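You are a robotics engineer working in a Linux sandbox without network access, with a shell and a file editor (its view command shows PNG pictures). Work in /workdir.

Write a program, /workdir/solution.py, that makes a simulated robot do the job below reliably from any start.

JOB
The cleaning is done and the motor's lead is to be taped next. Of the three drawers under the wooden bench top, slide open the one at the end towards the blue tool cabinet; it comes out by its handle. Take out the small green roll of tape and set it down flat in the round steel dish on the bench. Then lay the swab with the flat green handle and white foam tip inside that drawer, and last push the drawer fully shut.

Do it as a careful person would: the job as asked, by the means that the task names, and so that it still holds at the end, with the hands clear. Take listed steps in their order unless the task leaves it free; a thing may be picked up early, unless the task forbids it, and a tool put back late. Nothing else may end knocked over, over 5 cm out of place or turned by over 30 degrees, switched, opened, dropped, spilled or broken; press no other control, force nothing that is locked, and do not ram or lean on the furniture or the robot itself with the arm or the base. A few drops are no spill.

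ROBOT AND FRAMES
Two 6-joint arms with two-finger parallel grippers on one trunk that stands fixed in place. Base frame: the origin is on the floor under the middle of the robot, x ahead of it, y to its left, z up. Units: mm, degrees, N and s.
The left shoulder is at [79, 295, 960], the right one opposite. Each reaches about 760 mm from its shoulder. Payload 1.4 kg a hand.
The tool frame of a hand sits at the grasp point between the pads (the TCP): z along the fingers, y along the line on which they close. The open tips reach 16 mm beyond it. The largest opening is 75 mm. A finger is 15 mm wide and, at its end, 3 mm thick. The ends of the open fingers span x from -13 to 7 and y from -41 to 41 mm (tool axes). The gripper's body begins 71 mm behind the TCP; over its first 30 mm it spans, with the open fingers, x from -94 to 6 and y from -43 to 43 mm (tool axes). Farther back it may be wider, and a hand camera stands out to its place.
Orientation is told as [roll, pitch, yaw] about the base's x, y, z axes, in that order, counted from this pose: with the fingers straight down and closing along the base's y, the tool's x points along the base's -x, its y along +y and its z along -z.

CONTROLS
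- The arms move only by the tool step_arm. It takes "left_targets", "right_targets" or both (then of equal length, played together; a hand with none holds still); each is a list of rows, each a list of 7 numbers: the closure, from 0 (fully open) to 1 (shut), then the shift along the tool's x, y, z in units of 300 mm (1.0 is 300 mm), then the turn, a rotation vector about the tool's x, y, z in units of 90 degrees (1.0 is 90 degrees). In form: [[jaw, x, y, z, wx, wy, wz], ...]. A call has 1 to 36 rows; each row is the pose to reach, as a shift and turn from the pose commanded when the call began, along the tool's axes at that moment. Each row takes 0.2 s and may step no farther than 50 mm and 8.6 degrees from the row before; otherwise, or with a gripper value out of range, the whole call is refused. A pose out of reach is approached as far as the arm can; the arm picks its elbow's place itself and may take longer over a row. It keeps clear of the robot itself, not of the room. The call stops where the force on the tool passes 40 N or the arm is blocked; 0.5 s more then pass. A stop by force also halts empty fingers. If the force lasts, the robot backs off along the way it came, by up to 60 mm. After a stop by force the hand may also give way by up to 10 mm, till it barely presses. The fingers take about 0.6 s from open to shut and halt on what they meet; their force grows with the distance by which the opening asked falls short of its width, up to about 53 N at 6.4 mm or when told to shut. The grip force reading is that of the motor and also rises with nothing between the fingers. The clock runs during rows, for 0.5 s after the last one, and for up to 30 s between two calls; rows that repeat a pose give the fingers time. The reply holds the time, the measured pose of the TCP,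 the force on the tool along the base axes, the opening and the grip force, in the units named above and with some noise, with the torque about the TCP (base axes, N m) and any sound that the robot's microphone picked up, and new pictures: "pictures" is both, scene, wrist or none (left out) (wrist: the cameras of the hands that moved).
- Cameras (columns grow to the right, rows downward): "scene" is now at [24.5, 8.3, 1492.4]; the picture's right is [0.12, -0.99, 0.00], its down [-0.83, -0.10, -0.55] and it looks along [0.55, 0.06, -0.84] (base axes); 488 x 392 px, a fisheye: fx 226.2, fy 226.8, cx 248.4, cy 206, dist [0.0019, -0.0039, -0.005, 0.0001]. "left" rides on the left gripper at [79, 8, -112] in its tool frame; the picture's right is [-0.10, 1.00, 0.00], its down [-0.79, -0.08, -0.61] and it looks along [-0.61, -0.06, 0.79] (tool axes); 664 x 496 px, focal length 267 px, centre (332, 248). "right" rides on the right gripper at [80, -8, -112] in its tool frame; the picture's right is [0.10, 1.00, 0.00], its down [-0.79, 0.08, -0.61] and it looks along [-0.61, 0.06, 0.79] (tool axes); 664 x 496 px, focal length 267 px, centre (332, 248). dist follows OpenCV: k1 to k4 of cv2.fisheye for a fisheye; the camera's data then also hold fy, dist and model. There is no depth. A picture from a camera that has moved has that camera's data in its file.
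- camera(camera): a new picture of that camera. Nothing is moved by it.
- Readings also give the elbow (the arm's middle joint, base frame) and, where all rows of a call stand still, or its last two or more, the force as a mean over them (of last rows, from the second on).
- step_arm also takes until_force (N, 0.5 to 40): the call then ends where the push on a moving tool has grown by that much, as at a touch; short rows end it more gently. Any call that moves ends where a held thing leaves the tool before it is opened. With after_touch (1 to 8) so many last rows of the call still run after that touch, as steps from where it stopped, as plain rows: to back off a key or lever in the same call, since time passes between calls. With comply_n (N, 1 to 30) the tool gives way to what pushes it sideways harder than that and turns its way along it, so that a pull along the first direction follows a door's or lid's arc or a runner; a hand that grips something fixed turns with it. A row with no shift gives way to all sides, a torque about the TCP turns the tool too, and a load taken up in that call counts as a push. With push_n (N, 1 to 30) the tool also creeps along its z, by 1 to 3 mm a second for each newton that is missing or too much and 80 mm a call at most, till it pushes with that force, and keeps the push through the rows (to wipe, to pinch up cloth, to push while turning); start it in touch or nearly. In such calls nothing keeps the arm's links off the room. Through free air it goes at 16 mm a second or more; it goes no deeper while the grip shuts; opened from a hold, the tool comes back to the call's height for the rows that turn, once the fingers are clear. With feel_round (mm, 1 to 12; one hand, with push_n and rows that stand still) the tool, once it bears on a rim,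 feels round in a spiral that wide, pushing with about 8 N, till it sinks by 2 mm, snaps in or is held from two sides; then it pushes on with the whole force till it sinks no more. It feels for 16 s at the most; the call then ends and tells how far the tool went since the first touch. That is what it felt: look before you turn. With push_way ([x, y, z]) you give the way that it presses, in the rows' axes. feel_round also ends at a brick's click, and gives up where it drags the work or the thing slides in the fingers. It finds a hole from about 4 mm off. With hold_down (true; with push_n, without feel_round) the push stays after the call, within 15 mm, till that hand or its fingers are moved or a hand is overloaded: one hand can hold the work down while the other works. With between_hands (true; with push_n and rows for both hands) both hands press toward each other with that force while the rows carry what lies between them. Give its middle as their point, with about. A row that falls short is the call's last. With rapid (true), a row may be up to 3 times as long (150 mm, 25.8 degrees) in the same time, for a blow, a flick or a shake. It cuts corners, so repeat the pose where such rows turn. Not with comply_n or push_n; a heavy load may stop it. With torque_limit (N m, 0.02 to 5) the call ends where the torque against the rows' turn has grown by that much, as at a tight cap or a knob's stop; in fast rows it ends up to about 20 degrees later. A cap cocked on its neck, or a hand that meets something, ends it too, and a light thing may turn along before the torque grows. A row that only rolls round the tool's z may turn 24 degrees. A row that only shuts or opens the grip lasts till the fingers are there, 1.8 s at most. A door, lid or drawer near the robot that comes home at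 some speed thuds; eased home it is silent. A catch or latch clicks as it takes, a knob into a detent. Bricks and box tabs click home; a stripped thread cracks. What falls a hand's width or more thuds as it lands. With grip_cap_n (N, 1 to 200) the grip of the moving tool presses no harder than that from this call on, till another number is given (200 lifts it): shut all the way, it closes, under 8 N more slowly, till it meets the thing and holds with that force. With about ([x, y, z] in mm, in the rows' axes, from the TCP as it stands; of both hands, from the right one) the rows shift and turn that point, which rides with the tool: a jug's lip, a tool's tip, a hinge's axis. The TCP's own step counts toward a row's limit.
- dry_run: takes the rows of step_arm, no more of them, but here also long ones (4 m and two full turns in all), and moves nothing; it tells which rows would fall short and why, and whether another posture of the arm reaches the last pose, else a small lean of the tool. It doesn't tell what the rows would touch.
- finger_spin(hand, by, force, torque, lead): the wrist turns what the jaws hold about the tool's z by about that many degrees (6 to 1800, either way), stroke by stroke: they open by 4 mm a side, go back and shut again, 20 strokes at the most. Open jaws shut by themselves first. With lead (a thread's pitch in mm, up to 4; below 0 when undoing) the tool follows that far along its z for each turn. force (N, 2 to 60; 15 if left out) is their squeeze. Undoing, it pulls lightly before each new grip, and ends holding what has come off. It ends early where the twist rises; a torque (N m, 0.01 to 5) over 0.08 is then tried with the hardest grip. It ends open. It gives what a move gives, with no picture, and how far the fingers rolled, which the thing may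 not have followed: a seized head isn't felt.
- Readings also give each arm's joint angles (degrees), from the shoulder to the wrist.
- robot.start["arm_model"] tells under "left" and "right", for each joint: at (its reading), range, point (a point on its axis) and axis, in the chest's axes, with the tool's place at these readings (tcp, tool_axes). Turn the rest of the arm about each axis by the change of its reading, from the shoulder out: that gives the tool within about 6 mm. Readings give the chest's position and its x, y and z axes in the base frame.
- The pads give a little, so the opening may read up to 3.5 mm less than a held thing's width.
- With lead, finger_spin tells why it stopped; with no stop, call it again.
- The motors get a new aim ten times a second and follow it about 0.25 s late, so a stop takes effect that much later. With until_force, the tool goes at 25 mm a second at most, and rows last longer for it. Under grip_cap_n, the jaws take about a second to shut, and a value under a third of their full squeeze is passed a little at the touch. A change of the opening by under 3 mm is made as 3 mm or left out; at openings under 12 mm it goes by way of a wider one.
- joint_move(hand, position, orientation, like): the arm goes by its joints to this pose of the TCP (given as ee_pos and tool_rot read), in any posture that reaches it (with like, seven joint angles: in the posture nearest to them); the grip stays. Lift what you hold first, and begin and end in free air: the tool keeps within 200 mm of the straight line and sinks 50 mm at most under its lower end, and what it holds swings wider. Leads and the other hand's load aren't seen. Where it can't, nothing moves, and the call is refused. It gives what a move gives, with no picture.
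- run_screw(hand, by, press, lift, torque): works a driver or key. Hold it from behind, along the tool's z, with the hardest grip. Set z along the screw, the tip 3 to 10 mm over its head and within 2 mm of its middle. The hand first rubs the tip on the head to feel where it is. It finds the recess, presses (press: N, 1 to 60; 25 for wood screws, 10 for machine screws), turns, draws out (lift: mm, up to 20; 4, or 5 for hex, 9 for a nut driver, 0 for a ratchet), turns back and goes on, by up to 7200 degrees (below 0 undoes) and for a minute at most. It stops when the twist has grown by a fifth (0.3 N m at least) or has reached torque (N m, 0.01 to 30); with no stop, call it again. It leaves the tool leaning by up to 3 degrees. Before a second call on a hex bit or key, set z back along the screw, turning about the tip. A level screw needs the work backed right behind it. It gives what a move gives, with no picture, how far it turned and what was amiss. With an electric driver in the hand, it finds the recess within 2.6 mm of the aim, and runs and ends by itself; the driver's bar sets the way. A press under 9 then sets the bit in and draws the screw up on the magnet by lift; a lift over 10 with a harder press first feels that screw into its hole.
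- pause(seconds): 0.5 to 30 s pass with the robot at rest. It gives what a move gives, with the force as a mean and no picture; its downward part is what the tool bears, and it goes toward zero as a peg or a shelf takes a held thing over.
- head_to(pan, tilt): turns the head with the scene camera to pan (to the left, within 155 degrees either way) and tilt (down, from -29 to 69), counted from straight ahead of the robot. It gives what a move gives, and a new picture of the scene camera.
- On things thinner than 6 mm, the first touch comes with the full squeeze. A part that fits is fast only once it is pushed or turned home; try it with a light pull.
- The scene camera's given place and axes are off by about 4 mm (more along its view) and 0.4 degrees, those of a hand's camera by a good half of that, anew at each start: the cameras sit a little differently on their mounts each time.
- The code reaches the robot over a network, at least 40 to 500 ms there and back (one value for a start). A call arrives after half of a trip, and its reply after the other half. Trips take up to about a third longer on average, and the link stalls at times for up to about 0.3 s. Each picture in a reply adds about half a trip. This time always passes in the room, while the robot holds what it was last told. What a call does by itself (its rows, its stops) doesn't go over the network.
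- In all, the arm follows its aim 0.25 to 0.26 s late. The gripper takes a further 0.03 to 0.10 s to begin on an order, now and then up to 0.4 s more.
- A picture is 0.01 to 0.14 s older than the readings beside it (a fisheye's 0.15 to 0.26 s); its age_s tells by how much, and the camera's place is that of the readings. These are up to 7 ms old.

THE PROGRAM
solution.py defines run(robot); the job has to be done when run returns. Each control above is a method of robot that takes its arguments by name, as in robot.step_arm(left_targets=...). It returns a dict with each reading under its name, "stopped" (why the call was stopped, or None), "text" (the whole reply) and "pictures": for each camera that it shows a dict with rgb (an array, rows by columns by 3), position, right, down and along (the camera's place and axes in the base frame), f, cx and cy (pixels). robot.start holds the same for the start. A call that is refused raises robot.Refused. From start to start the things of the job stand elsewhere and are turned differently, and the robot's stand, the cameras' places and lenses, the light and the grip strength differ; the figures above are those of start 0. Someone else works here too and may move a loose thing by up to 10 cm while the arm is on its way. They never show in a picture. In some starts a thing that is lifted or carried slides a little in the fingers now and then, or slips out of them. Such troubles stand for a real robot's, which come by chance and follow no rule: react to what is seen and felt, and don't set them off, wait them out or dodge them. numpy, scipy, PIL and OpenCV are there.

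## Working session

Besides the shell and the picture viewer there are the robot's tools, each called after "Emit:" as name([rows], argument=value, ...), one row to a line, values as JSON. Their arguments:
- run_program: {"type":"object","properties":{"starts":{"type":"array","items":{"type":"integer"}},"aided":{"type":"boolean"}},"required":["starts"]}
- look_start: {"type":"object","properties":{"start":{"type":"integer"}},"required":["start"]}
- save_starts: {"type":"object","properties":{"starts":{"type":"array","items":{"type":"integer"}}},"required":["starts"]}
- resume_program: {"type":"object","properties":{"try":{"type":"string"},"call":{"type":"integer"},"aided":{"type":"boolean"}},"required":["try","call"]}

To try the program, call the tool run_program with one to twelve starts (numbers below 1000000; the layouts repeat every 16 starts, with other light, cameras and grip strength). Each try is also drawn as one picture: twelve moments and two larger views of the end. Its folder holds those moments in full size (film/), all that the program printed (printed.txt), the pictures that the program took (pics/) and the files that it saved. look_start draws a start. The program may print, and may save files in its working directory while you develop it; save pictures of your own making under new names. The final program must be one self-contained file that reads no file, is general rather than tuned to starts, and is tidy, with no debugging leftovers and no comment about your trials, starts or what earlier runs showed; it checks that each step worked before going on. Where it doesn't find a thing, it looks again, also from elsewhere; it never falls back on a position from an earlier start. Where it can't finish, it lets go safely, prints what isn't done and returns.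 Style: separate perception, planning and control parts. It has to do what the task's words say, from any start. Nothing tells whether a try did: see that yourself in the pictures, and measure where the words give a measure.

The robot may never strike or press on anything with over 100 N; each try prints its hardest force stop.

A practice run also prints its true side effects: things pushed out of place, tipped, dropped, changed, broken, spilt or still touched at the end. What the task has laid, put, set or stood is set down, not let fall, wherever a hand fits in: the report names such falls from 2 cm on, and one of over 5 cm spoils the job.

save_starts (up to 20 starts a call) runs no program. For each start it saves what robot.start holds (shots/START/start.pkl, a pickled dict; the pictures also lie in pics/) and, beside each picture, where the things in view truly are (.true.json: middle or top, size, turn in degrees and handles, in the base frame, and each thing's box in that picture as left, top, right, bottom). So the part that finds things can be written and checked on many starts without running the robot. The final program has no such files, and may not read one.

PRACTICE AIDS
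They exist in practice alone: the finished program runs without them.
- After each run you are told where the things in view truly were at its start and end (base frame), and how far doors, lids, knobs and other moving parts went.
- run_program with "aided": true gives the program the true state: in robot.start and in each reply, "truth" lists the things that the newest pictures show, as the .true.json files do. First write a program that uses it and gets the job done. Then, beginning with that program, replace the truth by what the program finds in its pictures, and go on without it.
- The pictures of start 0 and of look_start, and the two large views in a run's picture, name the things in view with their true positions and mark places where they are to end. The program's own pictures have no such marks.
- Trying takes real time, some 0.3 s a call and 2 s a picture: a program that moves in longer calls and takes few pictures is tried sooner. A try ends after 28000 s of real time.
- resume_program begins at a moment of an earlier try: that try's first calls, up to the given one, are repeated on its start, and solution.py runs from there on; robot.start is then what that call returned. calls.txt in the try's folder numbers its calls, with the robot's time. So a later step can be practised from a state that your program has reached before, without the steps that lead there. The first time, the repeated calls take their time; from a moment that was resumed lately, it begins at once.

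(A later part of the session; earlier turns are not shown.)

```bash
cd /workdir; sed -n '/^def tape_outline/,/^def dish_outline/p;/^def sight_held/,/^@dataclass/p;/^def hand_view/,/^def /p' src/20_perception.py
```

```text
def hand_view(picture, pose, opening, load=None):
    """A view of a hand's camera, without the gripper and what it holds."""
    fingers = finger_balls(opening)
    parts = [fingers[sign * fingers[:, 1] > 0, :3] for sign in (-1, 1)]
    parts += [box_corners((-94, -75, -150), (6, 75, -58))] + ([] if load is None else [load])
    return View(picture).hide([pose.place(part) for part in parts], margin=7)


class TopView:
    """A level rectangle of the bench frame as seen from above, pieced together from views."""

    def __init__(self, views, bench, us, vs, height, step=3.0):
        self.bench, self.step = bench, step
        self.u, self.v = np.meshgrid(np.arange(*us, step), np.arange(*vs, step))
        self.points = bench.to_base(np.dstack([self.u, self.v, np.full(self.u.shape, height)]))
        self.colours = np.full(self.points.shape, np.nan, np.float32)
        best = np.full(self.u.shape, -np.inf)
        for view in views:
            colours = view.sample(view.project(self.points))
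            facing = unit(self.points - view.position) @ view.axes[:, 2]
            better = np.isfinite(colours[..., 0]) & (facing > best)
            self.colours[better], best[better] = colours[better], facing[better]
        self.light, self.warmth, self.green = np.moveaxis(self.colours, -1, 0)
        self.seen = np.isfinite(self.light)

    def cropped(self, box):
        part = copy(self)
        for name in ("u", "v", "points", "colours", "light", "warmth", "green", "seen"):
            setattr(part, name, getattr(self, name)[box])
        return part

    def look_up(self, image, points):
        """The values of an image like this view at points, and how far outside of it these lie."""
        cells = (self.bench.to_bench(points)[..., 1::-1] - [self.v[0, 0], self.u[0, 0]]) / self.step
        within = np.clip(np.round(cells), 0, np.array(image.shape) - 1).astype(int)
        return image[within[..., 0], within[..., 1]], self.step * np.linalg.norm(cells - within, axis=-1)

    def mean_under(self, evidence, shape, extent, least_seen=0.55):
        """Mean of the evidence under a shape laid at each place; NaN where it is mostly unseen."""
        offsets = np.arange(-int(extent / self.step), int(extent / self.step) + 1) * self.step
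        kernel = np.float32(shape(*np.meshgrid(offsets, offsets)))
        total, share = (cv2.filter2D(np.float32(image), -1, kernel / kernel.sum(),
                                     borderType=cv2.BORDER_CONSTANT)
                        for image in (np.nan_to_num(evidence), self.seen))
        return np.where(share > least_seen, total / np.maximum(share, 0.01), np.nan)

    def peak(self, score):
        """The best score and its place, as the middle of the plateau around it."""
        score = np.nan_to_num(score, nan=-1.0)
        index = np.unravel_index(score.argmax(), score.shape)
        near = radial_distance(self.points, self.points[index]) < 20.0
        weights = np.maximum(score - score[index] + 0.06, 0) * near
        return score[index], np.average(self.points.reshape(-1, 3), 0, weights.ravel())


def annulus(inner, outer):
def tape_outline(view, pose):
    """Both edges of the green top face, which pales in a glare, and the foot and sides of the wall."""
    rings = [circle(TAPE_RADIUS, TAPE_HEIGHT / 2), circle(TAPE_CORE, TAPE_HEIGHT / 2, 24)]
    wall, wall_normals = silhouette(view, pose, TAPE_SOLID, 48)
    low = wall[:, 2] < TAPE_HEIGHT / 2 - 1
    normals = np.vstack([sign * outward(view.project(pose.place(ring)))
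                         for ring, sign in zip(rings, (1, -1))] + [wall_normals[low]])

    def likeness(pixels):
        inner, outer = colours_across(view, pixels, normals)
        step, glare = inner - outer, ramp(inner[..., LIGHT], 5.1, 5.3)
        darker_wall = 0.5 * step[..., LIGHT] * ramp(outer[..., GREEN], 0.02, 0.12)
        bluer_sheen = -glare * step[..., WARMTH]
        contrast = np.max([greenness(inner) - greenness(outer), darker_wall, bluer_sheen], 0)
        return soft(contrast, 0.15) * ramp(inner[..., GREEN] + 0.04 * glare, 0.02, 0.1)
    return np.vstack(rings + [wall[low]]), normals, likeness


def swab_outline(view, pose):
    """The green handle and the white foam tip, as far as the nearer does not hide the other."""
    points, normals = map(np.vstack, zip(silhouette(view, pose, SWAB_HANDLE_SOLID, 80),
                                         silhouette(view, pose, SWAB_FOAM_SOLID, 40)))
    pixels, is_foam = view.project(pose.place(points)), np.arange(len(points)) >= 80
    near = is_foam == ((view.position - pose.position) @ pose.axes[:, 0] > SWAB_NECK)
    shows = near | (((pixels[:, None] - pixels[near]) * normals[near]).sum(-1).max(1) > 1.0)
    points, normals, is_foam = points[shows], normals[shows], is_foam[shows]

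    def likeness(pixels):
        inner, outer = colours_across(view, pixels, normals)
        step = inner - outer
        whiter = np.maximum(soft(-step[..., WARMTH], 0.1), soft(-step[..., GREEN], 0.1))
        foam = (0.65 * whiter + 0.35 * soft(step[..., LIGHT], 0.2)) * ramp(inner[..., GREEN], 0.2, 0.1)
        return np.where(is_foam, foam, soft(greenness(inner) - greenness(outer), 0.12))
    return points, normals, likeness


def dish_outline(view, pose):
def sight_held(view, tool, outline, hold):
    """How a thing sits between the pads, which let it slide and turn only along them, or None."""
    def pose_of(values):
        return Pose(tool.place(hold.position * [1, 0, 1] + values[:3] * [5.0, 1.2, 5.0]),
                    tool.axes @ rotation_matrix(values[3:6] * [2.5, 8.0, 2.5]) @ hold.axes)

    values = fit_outline(view, outline, pose_of, 14.0)
    return None if values is None else pose_of(values).relative_to(tool)


def search_dish(view, tool, expected):
    """Looks for the dish at its expected place and then in a ring around it."""
    for shift in (np.zeros(3), *circle(75.0, count=7)):
        seen = sight(view, tool, dish_outline, replace(expected, pose=expected.pose.shifted(shift)))
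        seen = seen and sight(view, tool, dish_outline, seen, doubt=0.4)
        if seen and -20.0 < seen.pose.position[2] - BENCH_TOP < 50.0:
            return seen
    return None


def tape_in_dish(view, tool, expected):
    """Whether the tape lies flat on the floor of the dish; None if the picture does not tell."""
    dish = sight(view, tool, dish_outline, expected, doubt=0.5)
    if dish is None:
        return None
    middle = replace(dish, pose=dish.pose.shifted((DISH_FLOOR + TAPE_HEIGHT / 2) * UP))
    tape = sight(view, tool, tape_outline, middle, doubt=0.8, lean=8.0)
    if tape is None:
        return None
    lying = tape.as_seen_from(tool).relative_to(dish.as_seen_from(tool))
    dbg("   LYING", lying.position, np.degrees(np.arccos(lying.axes[2, 2])))
    return bool(np.hypot(*lying.position[:2]) < DISH_RADIUS - TAPE_RADIUS
                and lying.axes[2, 2] > np.cos(np.radians(12.0)))


# ======================================================================================
# Perception: the two loose things
# ======================================================================================

@dataclass(frozen=True, eq=False)
```

```bash
cd /workdir; ls; ls dev src runs | head -120; wc -l src/*.py; diff -r src /tmp/src_v20 && echo same_as_v20; ps aux | grep python | head
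```

```text
dev
m0.png
m1.png
pics
runs
shots
solution.py
src
start0
v.png
v2.png
v_dish.png
v_handle.png
v_swab.png
v_tape.png
dev:
a.txt
again.py
b.txt
bf.pkl
build.sh
c1.py
c2.py
cam.py
data.py
ed.py
ends.py
final.py
fromrun.py
harness.py
ik.py
kin.py
layouts.py
lint.py
logs.py
mc.py
mont.py
newfit.py
p1.py
p10.py
p2.py
p3.py
p4.py
p5.py
p6.py
p7.py
p8.py
p9.py
probe_pitch.py
replay.py
show.sh
sim.py
sol.py
spy.py
survey.py
t1.py
t10.py
t11.py
t12.py
t12b.py
t12c.py
t13.py
t14.py
t15.py
t16.py
t17.py
t18.py
t19.py
t2.py
t20.py
t21.py
t22.py
t23.py
t24.py
t25.py
t26.py
t27.py
t28.py
t29.py
t3.py
t30.py
t31.py
t32.py
t33.py
t34.py
t35.py
t36.py
t37.py
t38.py
t39.py
t4.py
t40.py
t41.py
t42.py
t43.py
t44.py
t45.py
t46.py
t5.py
t6.py
t7.py
t7b.py
t8.py
t9.py
uv.pkl
vp.py
x0.py
x1.py
x2.py
x3.py
x4.py

runs:
002_start2
003_start2
004_start2
005_start16
005_start17
005_start22
005_start23
006_start3
007_start3
008_start18
008_start19
008_start20
008_start21
008_start24
008_start25
008_start26
008_start27
008_start28
008_start29
008_start30
008_start31
009_start2
   305 src/10_base.py
   755 src/20_perception.py
   673 src/30_plan.py
   185 src/50_control.py
   483 src/60_job.py
  2401 total
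same_as_v20
agent    14393  0.0  0.0   4320  2684 ?        S    22:33   0:00 grep python
```

```bash
cd /workdir; cat src/10_base.py src/30_plan.py
```

```text
"""Open the bench drawer nearest the blue cabinet, put its green tape in the steel dish,
lay the green swab in the drawer and shut it.

Parts: geometry, robot model, perception, planning, control and the job itself.
The head's camera finds the bench and the things roughly. Before each grip and each
setting down in the dish, the camera of that hand finds them exactly. Each step is
checked by sight or by feel, and planned anew if it did not work out.

Lengths are in mm and angles in degrees, in the robot's base frame unless noted.
"""
from contextlib import suppress
from copy import copy
from dataclasses import dataclass, field, replace
from functools import cached_property
from itertools import product, takewhile
from typing import Callable

import cv2
import numpy as np
from scipy import ndimage, optimize
from scipy.spatial.transform import Rotation

# ======================================================================================
# The furniture and the things of the job
# ======================================================================================
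# Bench frame: the origin lies under the middle of the shut drawer's handle, u runs along
# the bench's front to the right of someone facing it, and v runs into the bench.

BENCH_TOP, BENCH_UNDERSIDE = 800.0, 760.0
BENCH_LENGTH, BENCH_DEPTH = 1400.0, 700.0
BENCH_EDGE = 20.0            # v of the top's front edge
BENCH_CLEAR_DEPTH = 440.0    # v beyond which tall equipment stands
DRAWER_PITCH = 421.0         # from one drawer's middle to the next
DRAWER_FRONT, DRAWER_PANEL = 36.5, 17.5
DRAWER_HALF, DRAWER_INNER_HALF = 208.0, 196.0
DRAWER_BOTTOM, DRAWER_FLOOR, DRAWER_RIM = 625.0, 667.5, 756.0
BENCH_CLUTTER_HEIGHT, DRAWER_CLUTTER_HEIGHT, ROLL_HEIGHT = 32.0, 62.0, 28.0
HANDLE_Z, HANDLE_HALF, HANDLE_RADIUS = 705.0, 66.0, 5.5
LABEL_Z, LABEL_HALF, FRONT_LOW = 737.5, (41.0, 10.0), 659.5

TAPE_RADIUS, TAPE_CORE, TAPE_HEIGHT = 31.0, 20.0, 19.0
DISH_RADIUS, DISH_FLOOR_RADIUS, DISH_HEIGHT, DISH_FLOOR = 55.0, 49.0, 27.0, 2.0
SWAB_HALF, SWAB_NECK = 61.5, 31.5      # from its middle to its ends and to its foam tip
SWAB_WIDTH, SWAB_HEIGHT = 12.0, 10.0   # of its handle
FOAM_WIDTH, FOAM_HEIGHT = 20.0, 14.0

SIDES = ("left", "right")
UP = np.array([0.0, 0.0, 1.0])


class Setback(Exception):
    """A step did not work out."""


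# ======================================================================================
# Geometry
# ======================================================================================

def unit(vector):
    vector = np.asarray(vector, float)
    return vector / np.linalg.norm(vector, axis=-1, keepdims=True)


def turn(axis, angle):
    """Rotation matrices about the x, y or z axis; angle may be an array."""
    angle = np.radians(np.asarray(angle, float))
    i = "xyz".index(axis)
    j, k = (i + 1) % 3, (i + 2) % 3
    matrix = np.zeros(angle.shape + (3, 3))
    matrix[..., i, i] = 1
    matrix[..., j, j] = matrix[..., k, k] = np.cos(angle)
    matrix[..., k, j] = np.sin(angle)
    matrix[..., j, k] = -np.sin(angle)
    return matrix


def direction(heading):
    """The level unit vector with this heading."""
    return turn("z", heading)[..., 0]


def heading_of(vector):
    return np.degrees(np.arctan2(vector[..., 1], vector[..., 0]))


def wrap(angle, period=360.0):
    return (angle + period / 2) % period - period / 2


def rotation_vector(matrix):
    return Rotation.from_matrix(matrix).as_rotvec(degrees=True)


def rotation_matrix(vector):
    return Rotation.from_rotvec(vector, degrees=True).as_matrix()


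FINGERS_DOWN = np.diag([-1.0, 1.0, -1.0])


def tool_axes(heading, tilt, bank=0.0):
    """Fingers tilted from straight down towards the heading; unless banked, they close level."""
    return turn("z", heading) @ turn("x", bank) @ turn("y", -np.asarray(tilt, float)) @ FINGERS_DOWN


@dataclass(frozen=True)
class Pose:
    position: np.ndarray
    axes: np.ndarray

    def shifted(self, shift):
        return Pose(self.position + shift, self.axes)

    def turned(self, rotation, pivot):
        return Pose(pivot + rotation @ (self.position - pivot), rotation @ self.axes)

    def place(self, points):
        """Points of this frame in the base frame."""
        return self.position + np.asarray(points, float) @ self.axes.T

    def relative_to(self, frame):
        return Pose((self.position - frame.position) @ frame.axes, frame.axes.T @ self.axes)

    def backed(self, distance):
        return self.shifted(-distance * self.axes[:, 2])

    def towards(self, other, fractions):
        """Positions and axes on the straight way to another pose."""
        fractions = np.asarray(fractions, float)[:, None]
        spin = rotation_vector(self.axes.T @ other.axes)
        return (self.position + fractions * (other.position - self.position),
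                self.axes @ rotation_matrix(fractions * spin))

    def gap(self, other):
        """Distance and angle to another pose."""
        return (np.linalg.norm(other.position - self.position),
                np.linalg.norm(rotation_vector(self.axes.T @ other.axes)))


@dataclass(frozen=True)
class Bench:
    """Where the bench stands, told by the drawer of the job."""
    origin: np.ndarray
    heading: float      # of v
    end: int = 1        # the drawer is at the right (1) or the left (-1) end

    @property
    def axes(self):
        return turn("z", self.heading - 90.0)

    @property
    def inward(self):
        return direction(self.heading)

    @property
    def span(self):
        """u of the top's left and right ends."""
        middle = -self.end * DRAWER_PITCH
        return middle - BENCH_LENGTH / 2, middle + BENCH_LENGTH / 2

    def to_base(self, points):
        return np.asarray(points, float) @ self.axes.T + self.origin

    def to_bench(self, points):
        return (np.asarray(points, float) - self.origin) @ self.axes

    def handle(self, opened):
        return self.to_base([0.0, -opened, HANDLE_Z])


# ======================================================================================
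# Robot model
# ======================================================================================
# A posture is [azimuth, shoulder, elbow, wrist pitch, wrist yaw, roll], with the same
# senses for both arms.

SHOULDER = {"left": np.array([60.0, 300.0, 960.0]), "right": np.array([60.0, -300.0, 960.0])}
SHOULDER_OFFSET, UPPER_ARM, ELBOW_OFFSET, FOREARM, WRIST_LINK = 20.0, 264.0, 60.0, 245.0, 74.0
WRIST_TO_TCP = np.array([44.0, 0.0, 166.3])
POSTURE_MIN = np.array([-146.0, -86.0, 2.0, -86.0, -86.0, -116.0])
POSTURE_MAX = np.array([146.0, 116.0, 173.0, 86.0, 86.0, 116.0])
FULL_OPENING, FINGERTIP = 75.0, 16.0
CAMERA_AT, CAMERA_AXIS = np.array([79.0, 0.0, -112.0]), np.array([-0.61, 0.0, 0.79])
PLATE = (np.array([-90.0, -445.0, 782.0]), np.array([176.0, 445.0, 872.0]))
MAST_AT, MAST_RADIUS, STAND_RADIUS = np.array([-30.0, 0.0]), 45.0, 70.0


def arm_frames(side, postures):
    """Joint centres, TCP and tool axes for postures (N, 6)."""
    azimuth, shoulder, elbow, pitch, yaw, roll = np.atleast_2d(postures).T
    radial = direction(azimuth)

    def along(angle):
        angle = np.radians(angle)[:, None]
        return np.sin(angle) * radial + np.cos(angle) * UP

    lean = shoulder + elbow + pitch
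    joints = {"shoulder": SHOULDER[side] + SHOULDER_OFFSET * radial}
    joints["elbow"] = joints["shoulder"] + UPPER_ARM * along(shoulder)
    joints["crook"] = joints["elbow"] + ELBOW_OFFSET * along(shoulder + elbow - 90)
    joints["pitch"] = joints["crook"] + FOREARM * along(shoulder + elbow)
    joints["wrist"] = joints["pitch"] + WRIST_LINK * along(lean)
    joints["motor"] = joints["wrist"] + 55.0 * along(lean - 90)
    axes = turn("z", azimuth) @ turn("y", lean) @ turn("x", -yaw) @ turn("z", roll)
    return joints, joints["wrist"] + axes @ WRIST_TO_TCP, axes


def pose_at(side, posture):
    _, positions, axes = arm_frames(side, posture)
    return Pose(positions[0], axes[0])


def upper_limits(postures):
    """The straighter the elbow, the less far the wrist bends down."""
    limits = np.broadcast_to(POSTURE_MAX, np.shape(postures)).copy()
    limits[..., 3] = np.minimum(limits[..., 3], 68.0 + 0.22 * np.asarray(postures)[..., 2])
    return limits


def solve_postures(side, positions, axes):
    """Postures for TCP poses, and the room left to the limits (below 0: out of reach)."""
    axes = np.reshape(axes, (-1, 3, 3))
    wrist = positions - axes @ WRIST_TO_TCP - SHOULDER[side]
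    azimuth = heading_of(wrist)
    local = turn("z", -azimuth) @ axes
    yaw = np.degrees(np.arcsin(np.clip(local[:, 1, 2], -1, 1)))
    lean = np.degrees(np.arctan2(local[:, 0, 2], local[:, 2, 2]))
    rest = turn("x", yaw) @ turn("y", -lean) @ local
    roll = heading_of(rest[:, :, 0])
    out = (np.hypot(wrist[:, 0], wrist[:, 1]) - SHOULDER_OFFSET
           - WRIST_LINK * np.sin(np.radians(lean)))
    up = wrist[:, 2] - WRIST_LINK * np.cos(np.radians(lean))
    span, lower = np.hypot(out, up), np.hypot(FOREARM, ELBOW_OFFSET)
    bend = np.arccos(np.clip((span**2 - UPPER_ARM**2 - lower**2) / (2 * UPPER_ARM * lower), -1, 1))
    shoulder = np.degrees(np.arctan2(out, up)
                          - np.arctan2(lower * np.sin(bend), UPPER_ARM + lower * np.cos(bend)))
    elbow = np.degrees(bend + np.arctan2(ELBOW_OFFSET, FOREARM))
    postures = np.stack([azimuth, shoulder, elbow, wrap(lean - shoulder - elbow), yaw, roll], 1)
    to_limits = np.minimum(postures - POSTURE_MIN, upper_limits(postures) - postures).min(1)
    return postures, np.minimum(2.0 * to_limits, UPPER_ARM + lower - span)


def posture_for(side, pose):
    return solve_postures(side, pose.position, pose.axes)[0][0]


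def room_at(side, pose):
    return solve_postures(side, pose.position, pose.axes)[1][0]


def bounded(postures, least_elbow=21.0):
    """Within the joints' ranges, and with the elbow not quite straight; bending it keeps the height."""
    bend = np.maximum(least_elbow - np.asarray(postures)[..., 2:3], 0)
    postures = postures + bend * [0.0, -0.5, 1.0, -0.5, 0.0, 0.0]
    return np.clip(postures, POSTURE_MIN - 1, upper_limits(postures) + 1)


def finger_balls(opening):
    """Balls (x, y, z, radius) in the tool frame along the edges of both fingers."""
    balls = []
    for rise in (2, 7, 13, 19, 26, 34, 44, 58, 74):
        thickness = 3.0 + 0.28 * rise
        radius = 1.5 + 0.04 * rise
        front, back = 6.0 - radius, -5.0 - 0.9 * rise + radius
        outline = ((front, radius), (front, thickness - radius), (back, radius),
                   ((front + back) / 2, 0.7 * thickness - radius))
        balls += [(x, sign * (opening / 2 + y), FINGERTIP - rise, radius)
                  for x, y in outline for sign in (-1, 1)]
    return np.array(balls)


def hand_balls(side):
    """Balls in the tool frame for the gripper's body and its camera."""
    camera_y = 8.0 if side == "left" else -8.0
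    balls = [(x, y, -86.0, 18.0) for x in (-78, -44, -10) for y in (-32, 0, 32)]
    balls += [(-44.0, 0.0, z, 34.0) for z in (-112, -138)]
    balls += [(x, camera_y, -122.0, 11.0) for x in (5, 25, 45, 62)]
    balls += [(80.0, camera_y, -114.0, 17.0)]
    return np.array(balls)


def arm_balls(joints):
    """Centres (N, M, 3) and radii of balls along the links; the upper arm comes first."""
    links = (("shoulder", "elbow", 6, 38.0), ("crook", "pitch", 7, 34.0),
             ("pitch", "motor", 2, 40.0), ("wrist", "motor", 2, 34.0))
    centres, radii = [], []
    for start, end, count, radius in links:
        share = np.linspace(0, 1, count)[:, None]
        centres.append(joints[start][:, None] * (1 - share) + joints[end][:, None] * share)
        radii += [radius] * count
    return np.concatenate(centres, 1), np.array(radii)


def place_balls(balls, positions, axes):
    return positions[:, None] + balls[:, :3] @ np.swapaxes(axes, 1, 2), balls[:, 3]


def body_balls(side, posture, opening=FULL_OPENING):
    """All balls of one arm in one posture."""
    joints, position, axes = arm_frames(side, posture)
    links, link_radii = arm_balls(joints)
    tool = np.vstack([hand_balls(side), finger_balls(opening)])
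    hand, hand_radii = place_balls(tool, position, axes)
    return np.vstack([links[0], hand[0]]), np.concatenate([link_radii, hand_radii])


# ======================================================================================
# Planning: clearances and paths
# ======================================================================================

TUCKED_RADIUS = 440.0


def tucked(azimuth):
    """A posture with the hand high and near its shoulder."""
    return np.array([azimuth, 8.0, 92.0, 76.0, 0.0, 0.0])


def parked(side, azimuth=130.0):
    return tucked(azimuth if side == "left" else -azimuth)


def combinations(*choices):
    """All combinations of some choices, as one array for each of these."""
    return np.array(list(product(*choices)), float).T


def box_distance(points, low, high):
    low, high = np.asarray(low, float), np.asarray(high, float)
    excess = np.abs(points - (low + high) / 2) - (high - low) / 2
    return np.linalg.norm(np.maximum(excess, 0), axis=-1) + np.minimum(excess.max(-1), 0)


def column_distance(sideways, above):
    """Distance to an upright body, from the distances to its side and to its top."""
    return (np.hypot(np.maximum(sideways, 0), np.maximum(above, 0))
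            + np.minimum(np.maximum(sideways, above), 0))


def radial_distance(points, centre):
    return np.hypot(points[..., 0] - centre[0], points[..., 1] - centre[1])


@dataclass(frozen=True)
class World:
    """What an arm has to keep clear of."""
    postures: dict
    bench: Bench = None
    opened: float = 0.0
    clutter: tuple = ()
    dish: np.ndarray = None
    mishaps: tuple = ()     # tool poses at which something went wrong

    def with_drawer_at(self, opened):
        shift = (self.opened - opened) * self.bench.inward
        return replace(self, opened=opened, clutter=(
            self.clutter[0], *(replace(patch, shift=shift) for patch in self.clutter[1:])))

    def mishap_costs(self, positions, axes):
        costs = np.zeros(positions.shape[:-1])
        for pose in self.mishaps:
            alike = np.einsum("...ij,ij->...", axes, pose.axes) > 1 + 2 * np.cos(np.radians(20.0))
            costs += 20.0 * (alike & (np.linalg.norm(positions - pose.position, axis=-1) < 40.0))
        return costs

    def furniture_distance(self, points, working=False):
        """Distance to the bench and its drawers. What works may touch the handle and the surfaces."""
        sink = 39.0 if working else 0.0
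        local = self.bench.to_bench(points)
        left, right = self.bench.span
        front = DRAWER_FRONT - self.opened
        back = BENCH_EDGE + BENCH_DEPTH
        boxes = [([left, BENCH_EDGE, BENCH_UNDERSIDE], [right, back, BENCH_TOP - sink]),
                 ([left + 20, DRAWER_FRONT, 0], [right - 20, back, BENCH_UNDERSIDE]),
                 ([left, BENCH_CLEAR_DEPTH, 0], [right, back, 1300])]
< truncated lines 376-701 >
        """For one arm, the cost of each tool pose and the least height above it that is clear."""
        positions, axes = self.positions.reshape(-1, 3), self.axes.reshape(-1, 3, 3)
        postures, room = solve_postures(side, positions, axes)
        cost = (tightness(room, 24.0) + 0.06 * np.abs(np.tile(TILTS, len(self.places)))
                + 0.015 * np.abs(postures[:, 4:]).sum(1))
        hover = np.zeros(len(cost))
        live = np.flatnonzero(room > 3.0)
        for height in (0.0, STRAIGHT_RISE, *HOVERS):
            if not len(live):
                break
            rise = self.rise(live, height)
            postures, room = solve_postures(side, positions[live] + rise, axes[live])
            working = height <= STRAIGHT_RISE
            arm, fingers, _ = self.world.clearances(side, postures, self.opening, working=working)
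            held = self.held_clearance(live, rise, working)
            clear = (room > 1.0) & (arm > 1.0) & (fingers > -3.0) & (held > -3.0)
            if working:
                cost[live] += (tightness(arm, 26.0)
                               + tightness(fingers + 3.0, 26.0 if self.marks is None else 13.0)
                               + 0.5 * np.maximum((self.margin or 0.0) - held, 0))
            if height == STRAIGHT_RISE and not self.is_goal:
                cost[live] += 25.0 * np.maximum(0.9 - self.share_seen(live, rise), 0)
            ready = clear & (not working) & (np.min([arm, fingers, held], 0) > 22.0)
            ready[ready] = self.share_seen(live[ready], rise[ready]) >= (0.5 if self.is_goal else 0.8)
            hover[live[ready]] = height
            live = live[clear & ~ready]
        shape = self.positions.shape[:2]
        return np.where(hover > 0, cost + 0.02 * hover, np.inf).reshape(shape), hover.reshape(shape)

    def spread(self, points, indices):
        """Points of the thing at the places of these tool poses."""
        place = indices // len(TILTS)
        return self.places[place, None] + points @ np.swapaxes(turn("z", self.headings[place]), 1, 2)

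    def held_clearance(self, indices, rise, working):
        if not self.is_goal:
            return np.full(len(indices), np.inf)
        points = self.spread(self.thing.balls[:, :3], indices) + rise[:, None]
        distance = np.minimum(self.world.furniture_distance(points, working),
                              self.world.things_distance(points))
        return (distance - self.thing.balls[:, 3]).min(1)

    def share_seen(self, indices, rise):
        """How much of the marks the hand's camera sees; at the goal, the load hides the farther part."""
        if self.marks is None or not len(indices):
            return np.ones(len(indices))
        return share_in_sight(self.world, self.spread(self.marks, indices),
                              self.positions.reshape(-1, 3)[indices] + rise,
                              self.axes.reshape(-1, 3, 3)[indices], -2.0, 21.0 if self.is_goal else 50.0)

    def cheapest(self, surcharge):
        """The station that costs least, with a surcharge by arm, place and tilt."""
        total = self.cost + surcharge
        side, place, tilt = np.unravel_index(total.argmin(), total.shape)
        index = np.array([place * len(TILTS) + tilt])
        hover = self.rise(index, self.hover[side, place, tilt])[0]
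        peeks = np.outer(np.arange(self.thing.headroom, hover[2], 8.0), UP)
        peek = next((rise for rise in peeks if self.share_seen(index, rise)[0] > 0.85), hover)
        tool = Pose(self.positions[place, tilt], self.axes[place, tilt])
        return Station(SIDES[side], tool, TILTS[tilt], self.places[place], hover, peek,
                       self.is_goal, total.min())


def taking_stations(world, thing, pose):
    """A long thing may be gripped off its middle, or askew: the pads turn it straight."""
    if thing.is_round:
        return Stations(world, thing, pose.position, HEADINGS)
    along, askew, about = combinations(range(-45, 46, 15), range(-36, 37, 12), (0, 180))
    costs = 0.02 * askew**2 + 0.4 * np.abs(along) + 30.0 * (along > 20)
    return Stations(world, thing, pose.position + np.outer(along, pose.axes[:, 0]),
                    heading_of(pose.axes[:, 0]) + askew + about, costs)


def dish_stations(world):
    """In the middle of the dish if it can be, else nearer to the robot."""
    nearer, headings = combinations((0, 5, 10), HEADINGS)
    shoulder = min(SHOULDER.values(), key=lambda base: radial_distance(base, world.dish))
    places = (world.dish + np.outer(nearer, direction(heading_of(shoulder - world.dish)))
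              + (DISH_FLOOR + TAPE.rest) * UP)
    rim = circle(DISH_RADIUS, DISH_HEIGHT - DISH_FLOOR - TAPE.rest, 16)
    return Stations(world, TAPE, places, headings, 0.3 * nearer, margin=5.0, landmark=rim)


def drawer_floor(world, thing, step):
    """A grid of places for a thing on the part of the drawer's floor that is pulled out."""
    front = DRAWER_FRONT + DRAWER_PANEL - world.opened
    grid = product(np.arange(-160.0, 161.0, step), np.arange(front + 48, -30.0, step))
    return world.bench.to_base(np.reshape([(u, v, DRAWER_FLOOR + thing.rest) for u, v in grid], (-1, 3)))


def free_space(world, thing, places, headings):
    points = places[:, None] + thing.balls[:, :3] @ np.swapaxes(turn("z", headings), 1, 2)
    distance = np.minimum(world.furniture_distance(points, True), world.things_distance(points))
    return (distance - thing.balls[:, 3]).min(1)


def drawer_stations(world, thing):
    """On the freest parts of the drawer's floor, at each of some distances from each shoulder."""
    grid = drawer_floor(world, thing, 15.0)
    places = np.repeat(grid, len(HEADINGS) // 2, 0)
    headings = np.tile(HEADINGS[HEADINGS < 180], len(grid)) + world.bench.heading
    free = np.minimum(free_space(world, thing, places, headings), 36.0)
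    merit = free + np.random.default_rng(0).uniform(0, 10, len(free))
    best = set()
    for base, (near, far) in product(SHOULDER.values(), zip(REACH_BANDS, REACH_BANDS[1:])):
        reach = radial_distance(places, base)
        band = np.flatnonzero((free > 3.0) & (reach >= near) & (reach < far))
        best.update(band[np.argsort(-merit[band])[:16]])
    if not best:
        raise Setback(f"the drawer has no room for the {thing.name}")
    best, about, banks = combinations(best, (0, 180), (0, -30, 30)).astype(int)
    return Stations(world, thing, places[best], headings[best] + about, 0.25 * np.abs(banks),
                    margin=36.0, banks=banks)


def resting_places(world, thing):
    """Free places near each arm and near both: on the bench top, for the tape also in the drawer."""
    left, right = world.bench.span
    grid = product(np.arange(left + 75, right - 74, 45.0), np.arange(BENCH_EDGE + 46, 340.0, 45.0))
    on_top = world.bench.to_base([(u, v, BENCH_TOP + thing.rest) for u, v in grid])
    surfaces = [(on_top[world.clutter[0].is_in_sight(on_top, 70.0)], 7, 25.0)]
    surfaces += [(drawer_floor(world, thing, 12.0), 2, 9.0)] if thing.is_round else []
    chosen = []
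    for places, count, margin in surfaces:
        free = np.min([free_space(world, thing, places, np.full(len(places), heading))
                       for heading in (0.0, 45.0, 90.0, 135.0)], 0)
        places = places[free > margin]
        reaches = [radial_distance(places, base) for base in SHOULDER.values()]
        for miss in (*(np.abs(reach - 450.0) for reach in reaches), np.maximum(*reaches)):
            chosen += list(places[np.argsort(miss)[:count]])
    return np.unique(np.reshape(chosen, (-1, 3)), axis=0)


class Itinerary:
    """How a thing gets to its goal: with one grip if that does well, else by way of rests,
    where another grip or the other arm takes over."""

    def __init__(self, world, thing):
        world = replace(world, postures={side: parked(side) for side in SIDES})
        self.world, self.thing = world, thing
        goal = dish_stations(world) if thing is TAPE else drawer_stations(world, thing)
        self.ends = [(goal, np.zeros((len(goal.places), 1)))]

    def slant_costs(self, taken_at):
        """By the tool's tilt at taking and at setting down."""
        slant = np.abs(np.subtract.outer(taken_at, TILTS)) / self.thing.most_slant
        return np.where(slant <= 1.0, 14.0 * slant**2, np.inf)

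    def costs_in_hand(self):
        """The cost still to come, by the arm that holds the thing and the tilt it was taken at."""
        setting = np.min([(stations.cost + onward).min(1) for stations, onward in self.ends], 0)
        return (self.slant_costs(TILTS) + setting[:, None, :]).min(2)

    def add_rests(self):
        """Lets a leg also end at a rest, at the cost of taking the thing on from there."""
        places, count = resting_places(self.world, self.thing), len(HEADINGS)
        if len(self.ends) > 1 or not len(places):
            return
        headings = np.tile(HEADINGS, len(places))
        rests = Stations(self.world, self.thing, np.repeat(places, count, 0), headings)
        alike = count if self.thing.is_round else 2
        for _ in range(2):
            taking = (rests.cost + self.costs_in_hand()[:, None]).min((0, 2))
            taking = taking.reshape(len(places), alike, -1)
            onward = np.broadcast_to(taking.min(1, keepdims=True), taking.shape)
            self.ends[1:] = [(rests, REST_COST + onward.reshape(-1, 1))]

    def settle(self, choose):
        """The chosen station or None; rests are weighed only where going straight is costly."""
        station = choose()
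        if station.cost > REST_COST + 22.0:
            self.add_rests()
            station = choose()
        return station if np.isfinite(station.cost) else None

    def taking(self, pose):
        """The station at which to take the thing where it lies, or None."""
        takes = taking_stations(self.world, self.thing, pose)
        return self.settle(lambda: takes.cheapest(self.costs_in_hand()[:, None]))

    def setting(self, side, taken_at):
        """The station at which to set the thing down, or None."""
        other_arm = np.where(np.array(SIDES) == side, 0, np.inf)
        surcharge = other_arm[:, None, None] + self.slant_costs(taken_at)
        return self.settle(lambda: min(
            (stations.cheapest(surcharge + onward) for stations, onward in self.ends),
            key=lambda station: station.cost))


def plan_access(world, thing, pose, station):
    """A stroke after which a thing in the drawer is clearly easier to take than now, or None."""
    least, stroke = station.cost - 5.0 if station else np.inf, None
    if pose.position[2] > DRAWER_RIM or least < AWKWARD_COST:
        return None
    for goal in (FULL_TRAVEL, max(world.opened - 35.0, min(TRAVELS))):
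        if abs(goal - world.opened) <= 10.0:
            continue
        moved = pose.shifted((world.opened - goal) * world.bench.inward)
        other = Itinerary(world.with_drawer_at(goal), thing).taking(moved)
        if other and other.cost < least:
            with suppress(Setback):
                stroke, least = plan_stroke(world, [goal]), other.cost
    return stroke


def within_reach(side, tool, rise=0.0):
    """The pose, tilted further if the arm would be stretched there or at a rise above it."""
    more = np.arange(0.0, 20.0, 0.5)
    across = direction(heading_of(tool.position - SHOULDER[side]) - 90.0)
    axes = rotation_matrix(np.outer(more, across)) @ tool.axes
    room = np.minimum(*(solve_postures(side, tool.position + shift, axes)[1] for shift in (0.0, rise)))
    return Pose(tool.position, axes[(tightness(room, 10.0) + 1.2 * more).argmin()])


def first_look(world, station, thing, pose):
    """A posture at or near a station's hover in which the thing lies well inside the hand's picture."""
    back, up, nod = combinations((0, 20, 40, 60), (0, 25, 50), (0, 10, 20))
    heading = heading_of(station.tool.axes[:, 1]) - 90.0
    hover = station.tool.position + station.hover
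    positions = hover - np.outer(back, direction(heading)) + np.outer(up, UP)
    axes = tool_axes(heading, station.tilt - nod)
    postures, room = solve_postures(station.side, positions, axes)
    clear = (room > 6.0) & (np.min(world.clearances(station.side, postures, thing.opening), 0) > 22.0)
    seen = share_in_sight(world, pose.place(thing.marks), positions, axes, 6.0, 45.0)
    cost = 0.03 * (back + up) + 0.08 * nod - 10.0 * seen
    return postures[np.where(clear | (back + up + nod == 0), cost, np.inf).argmin()]


def hovering(station, aim):
    return within_reach(station.side, aim.shifted(station.hover))


def taking_pose(station, planned, sighting):
    """The station's tool pose, carried over from the thing's planned pose to where it is sighted."""
    spin = sighting.pose.axes @ planned.axes.T
    tool = Pose(sighting.pose.position + spin @ (station.tool.position - planned.position),
                sighting.skew @ spin @ station.tool.axes)
    return within_reach(station.side, tool, station.peek)


def straightened(pose, station):
    """The pose of a thing once the pads have turned it straight about the station's place."""
    spin = turn("z", wrap(heading_of(station.tool.axes[:, 1]) - heading_of(pose.axes[:, 1]), 180.0))
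    return pose.turned(spin, station.place)


def setting_pose(station, thing, hold, shift, skew):
    """The tool pose at which a held thing just meets the surface at the station's place, as shifted."""
    axes = station.tool.axes
    lowest = (hold.place(thing.balls[:, :3]) @ axes[2] - thing.balls[:, 3]).min()
    position = station.place - axes @ hold.position
    position[2] = max(station.place[2] - thing.rest - lowest, station.tool.position[2])
    return within_reach(station.side, Pose(position + shift, skew @ axes))


def above_dish(station, aim):
    """The pose over the aim in which the tape clears the rim and the camera still looks down on it."""
    camera = station.tool.place(CAMERA_AT)[2] - BENCH_TOP
    rise = max(DISH_HEIGHT + 12.0, DISH_HEIGHT + 30.0 - camera)
    return within_reach(station.side, aim.shifted(rise * UP))


def plan_lookout(world, place):
    """An arm and a posture in which its camera looks at a place from well above it."""
    heading, tilt, back, height = combinations(HEADINGS, (20, 35, 50), (0, 70, 140), (900, 980))
    axes = tool_axes(heading, tilt)
    positions = place * [1, 1, 0] - back[:, None] * direction(heading) + np.outer(height, UP)
    sight_lines = np.einsum("ni,nij->nj", place - positions, axes) - CAMERA_AT
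    off_centre = np.abs(np.degrees(np.arctan2(-sight_lines[:, 0], sight_lines[:, 2])) - 15.0)
    best = (np.inf, None)
    for side in SIDES:
        postures, room = solve_postures(side, positions, axes)
        clear = (room > 15.0) & (np.min(world.clearances(side, postures), 0) > 35.0)
        cost = np.where(clear, off_centre + 0.05 * back + 0.05 * np.abs(postures[:, 5]), np.inf)
        if cost.min() < best[0]:
            best = cost.min(), (side, postures[cost.argmin()])
    return best[1]
```

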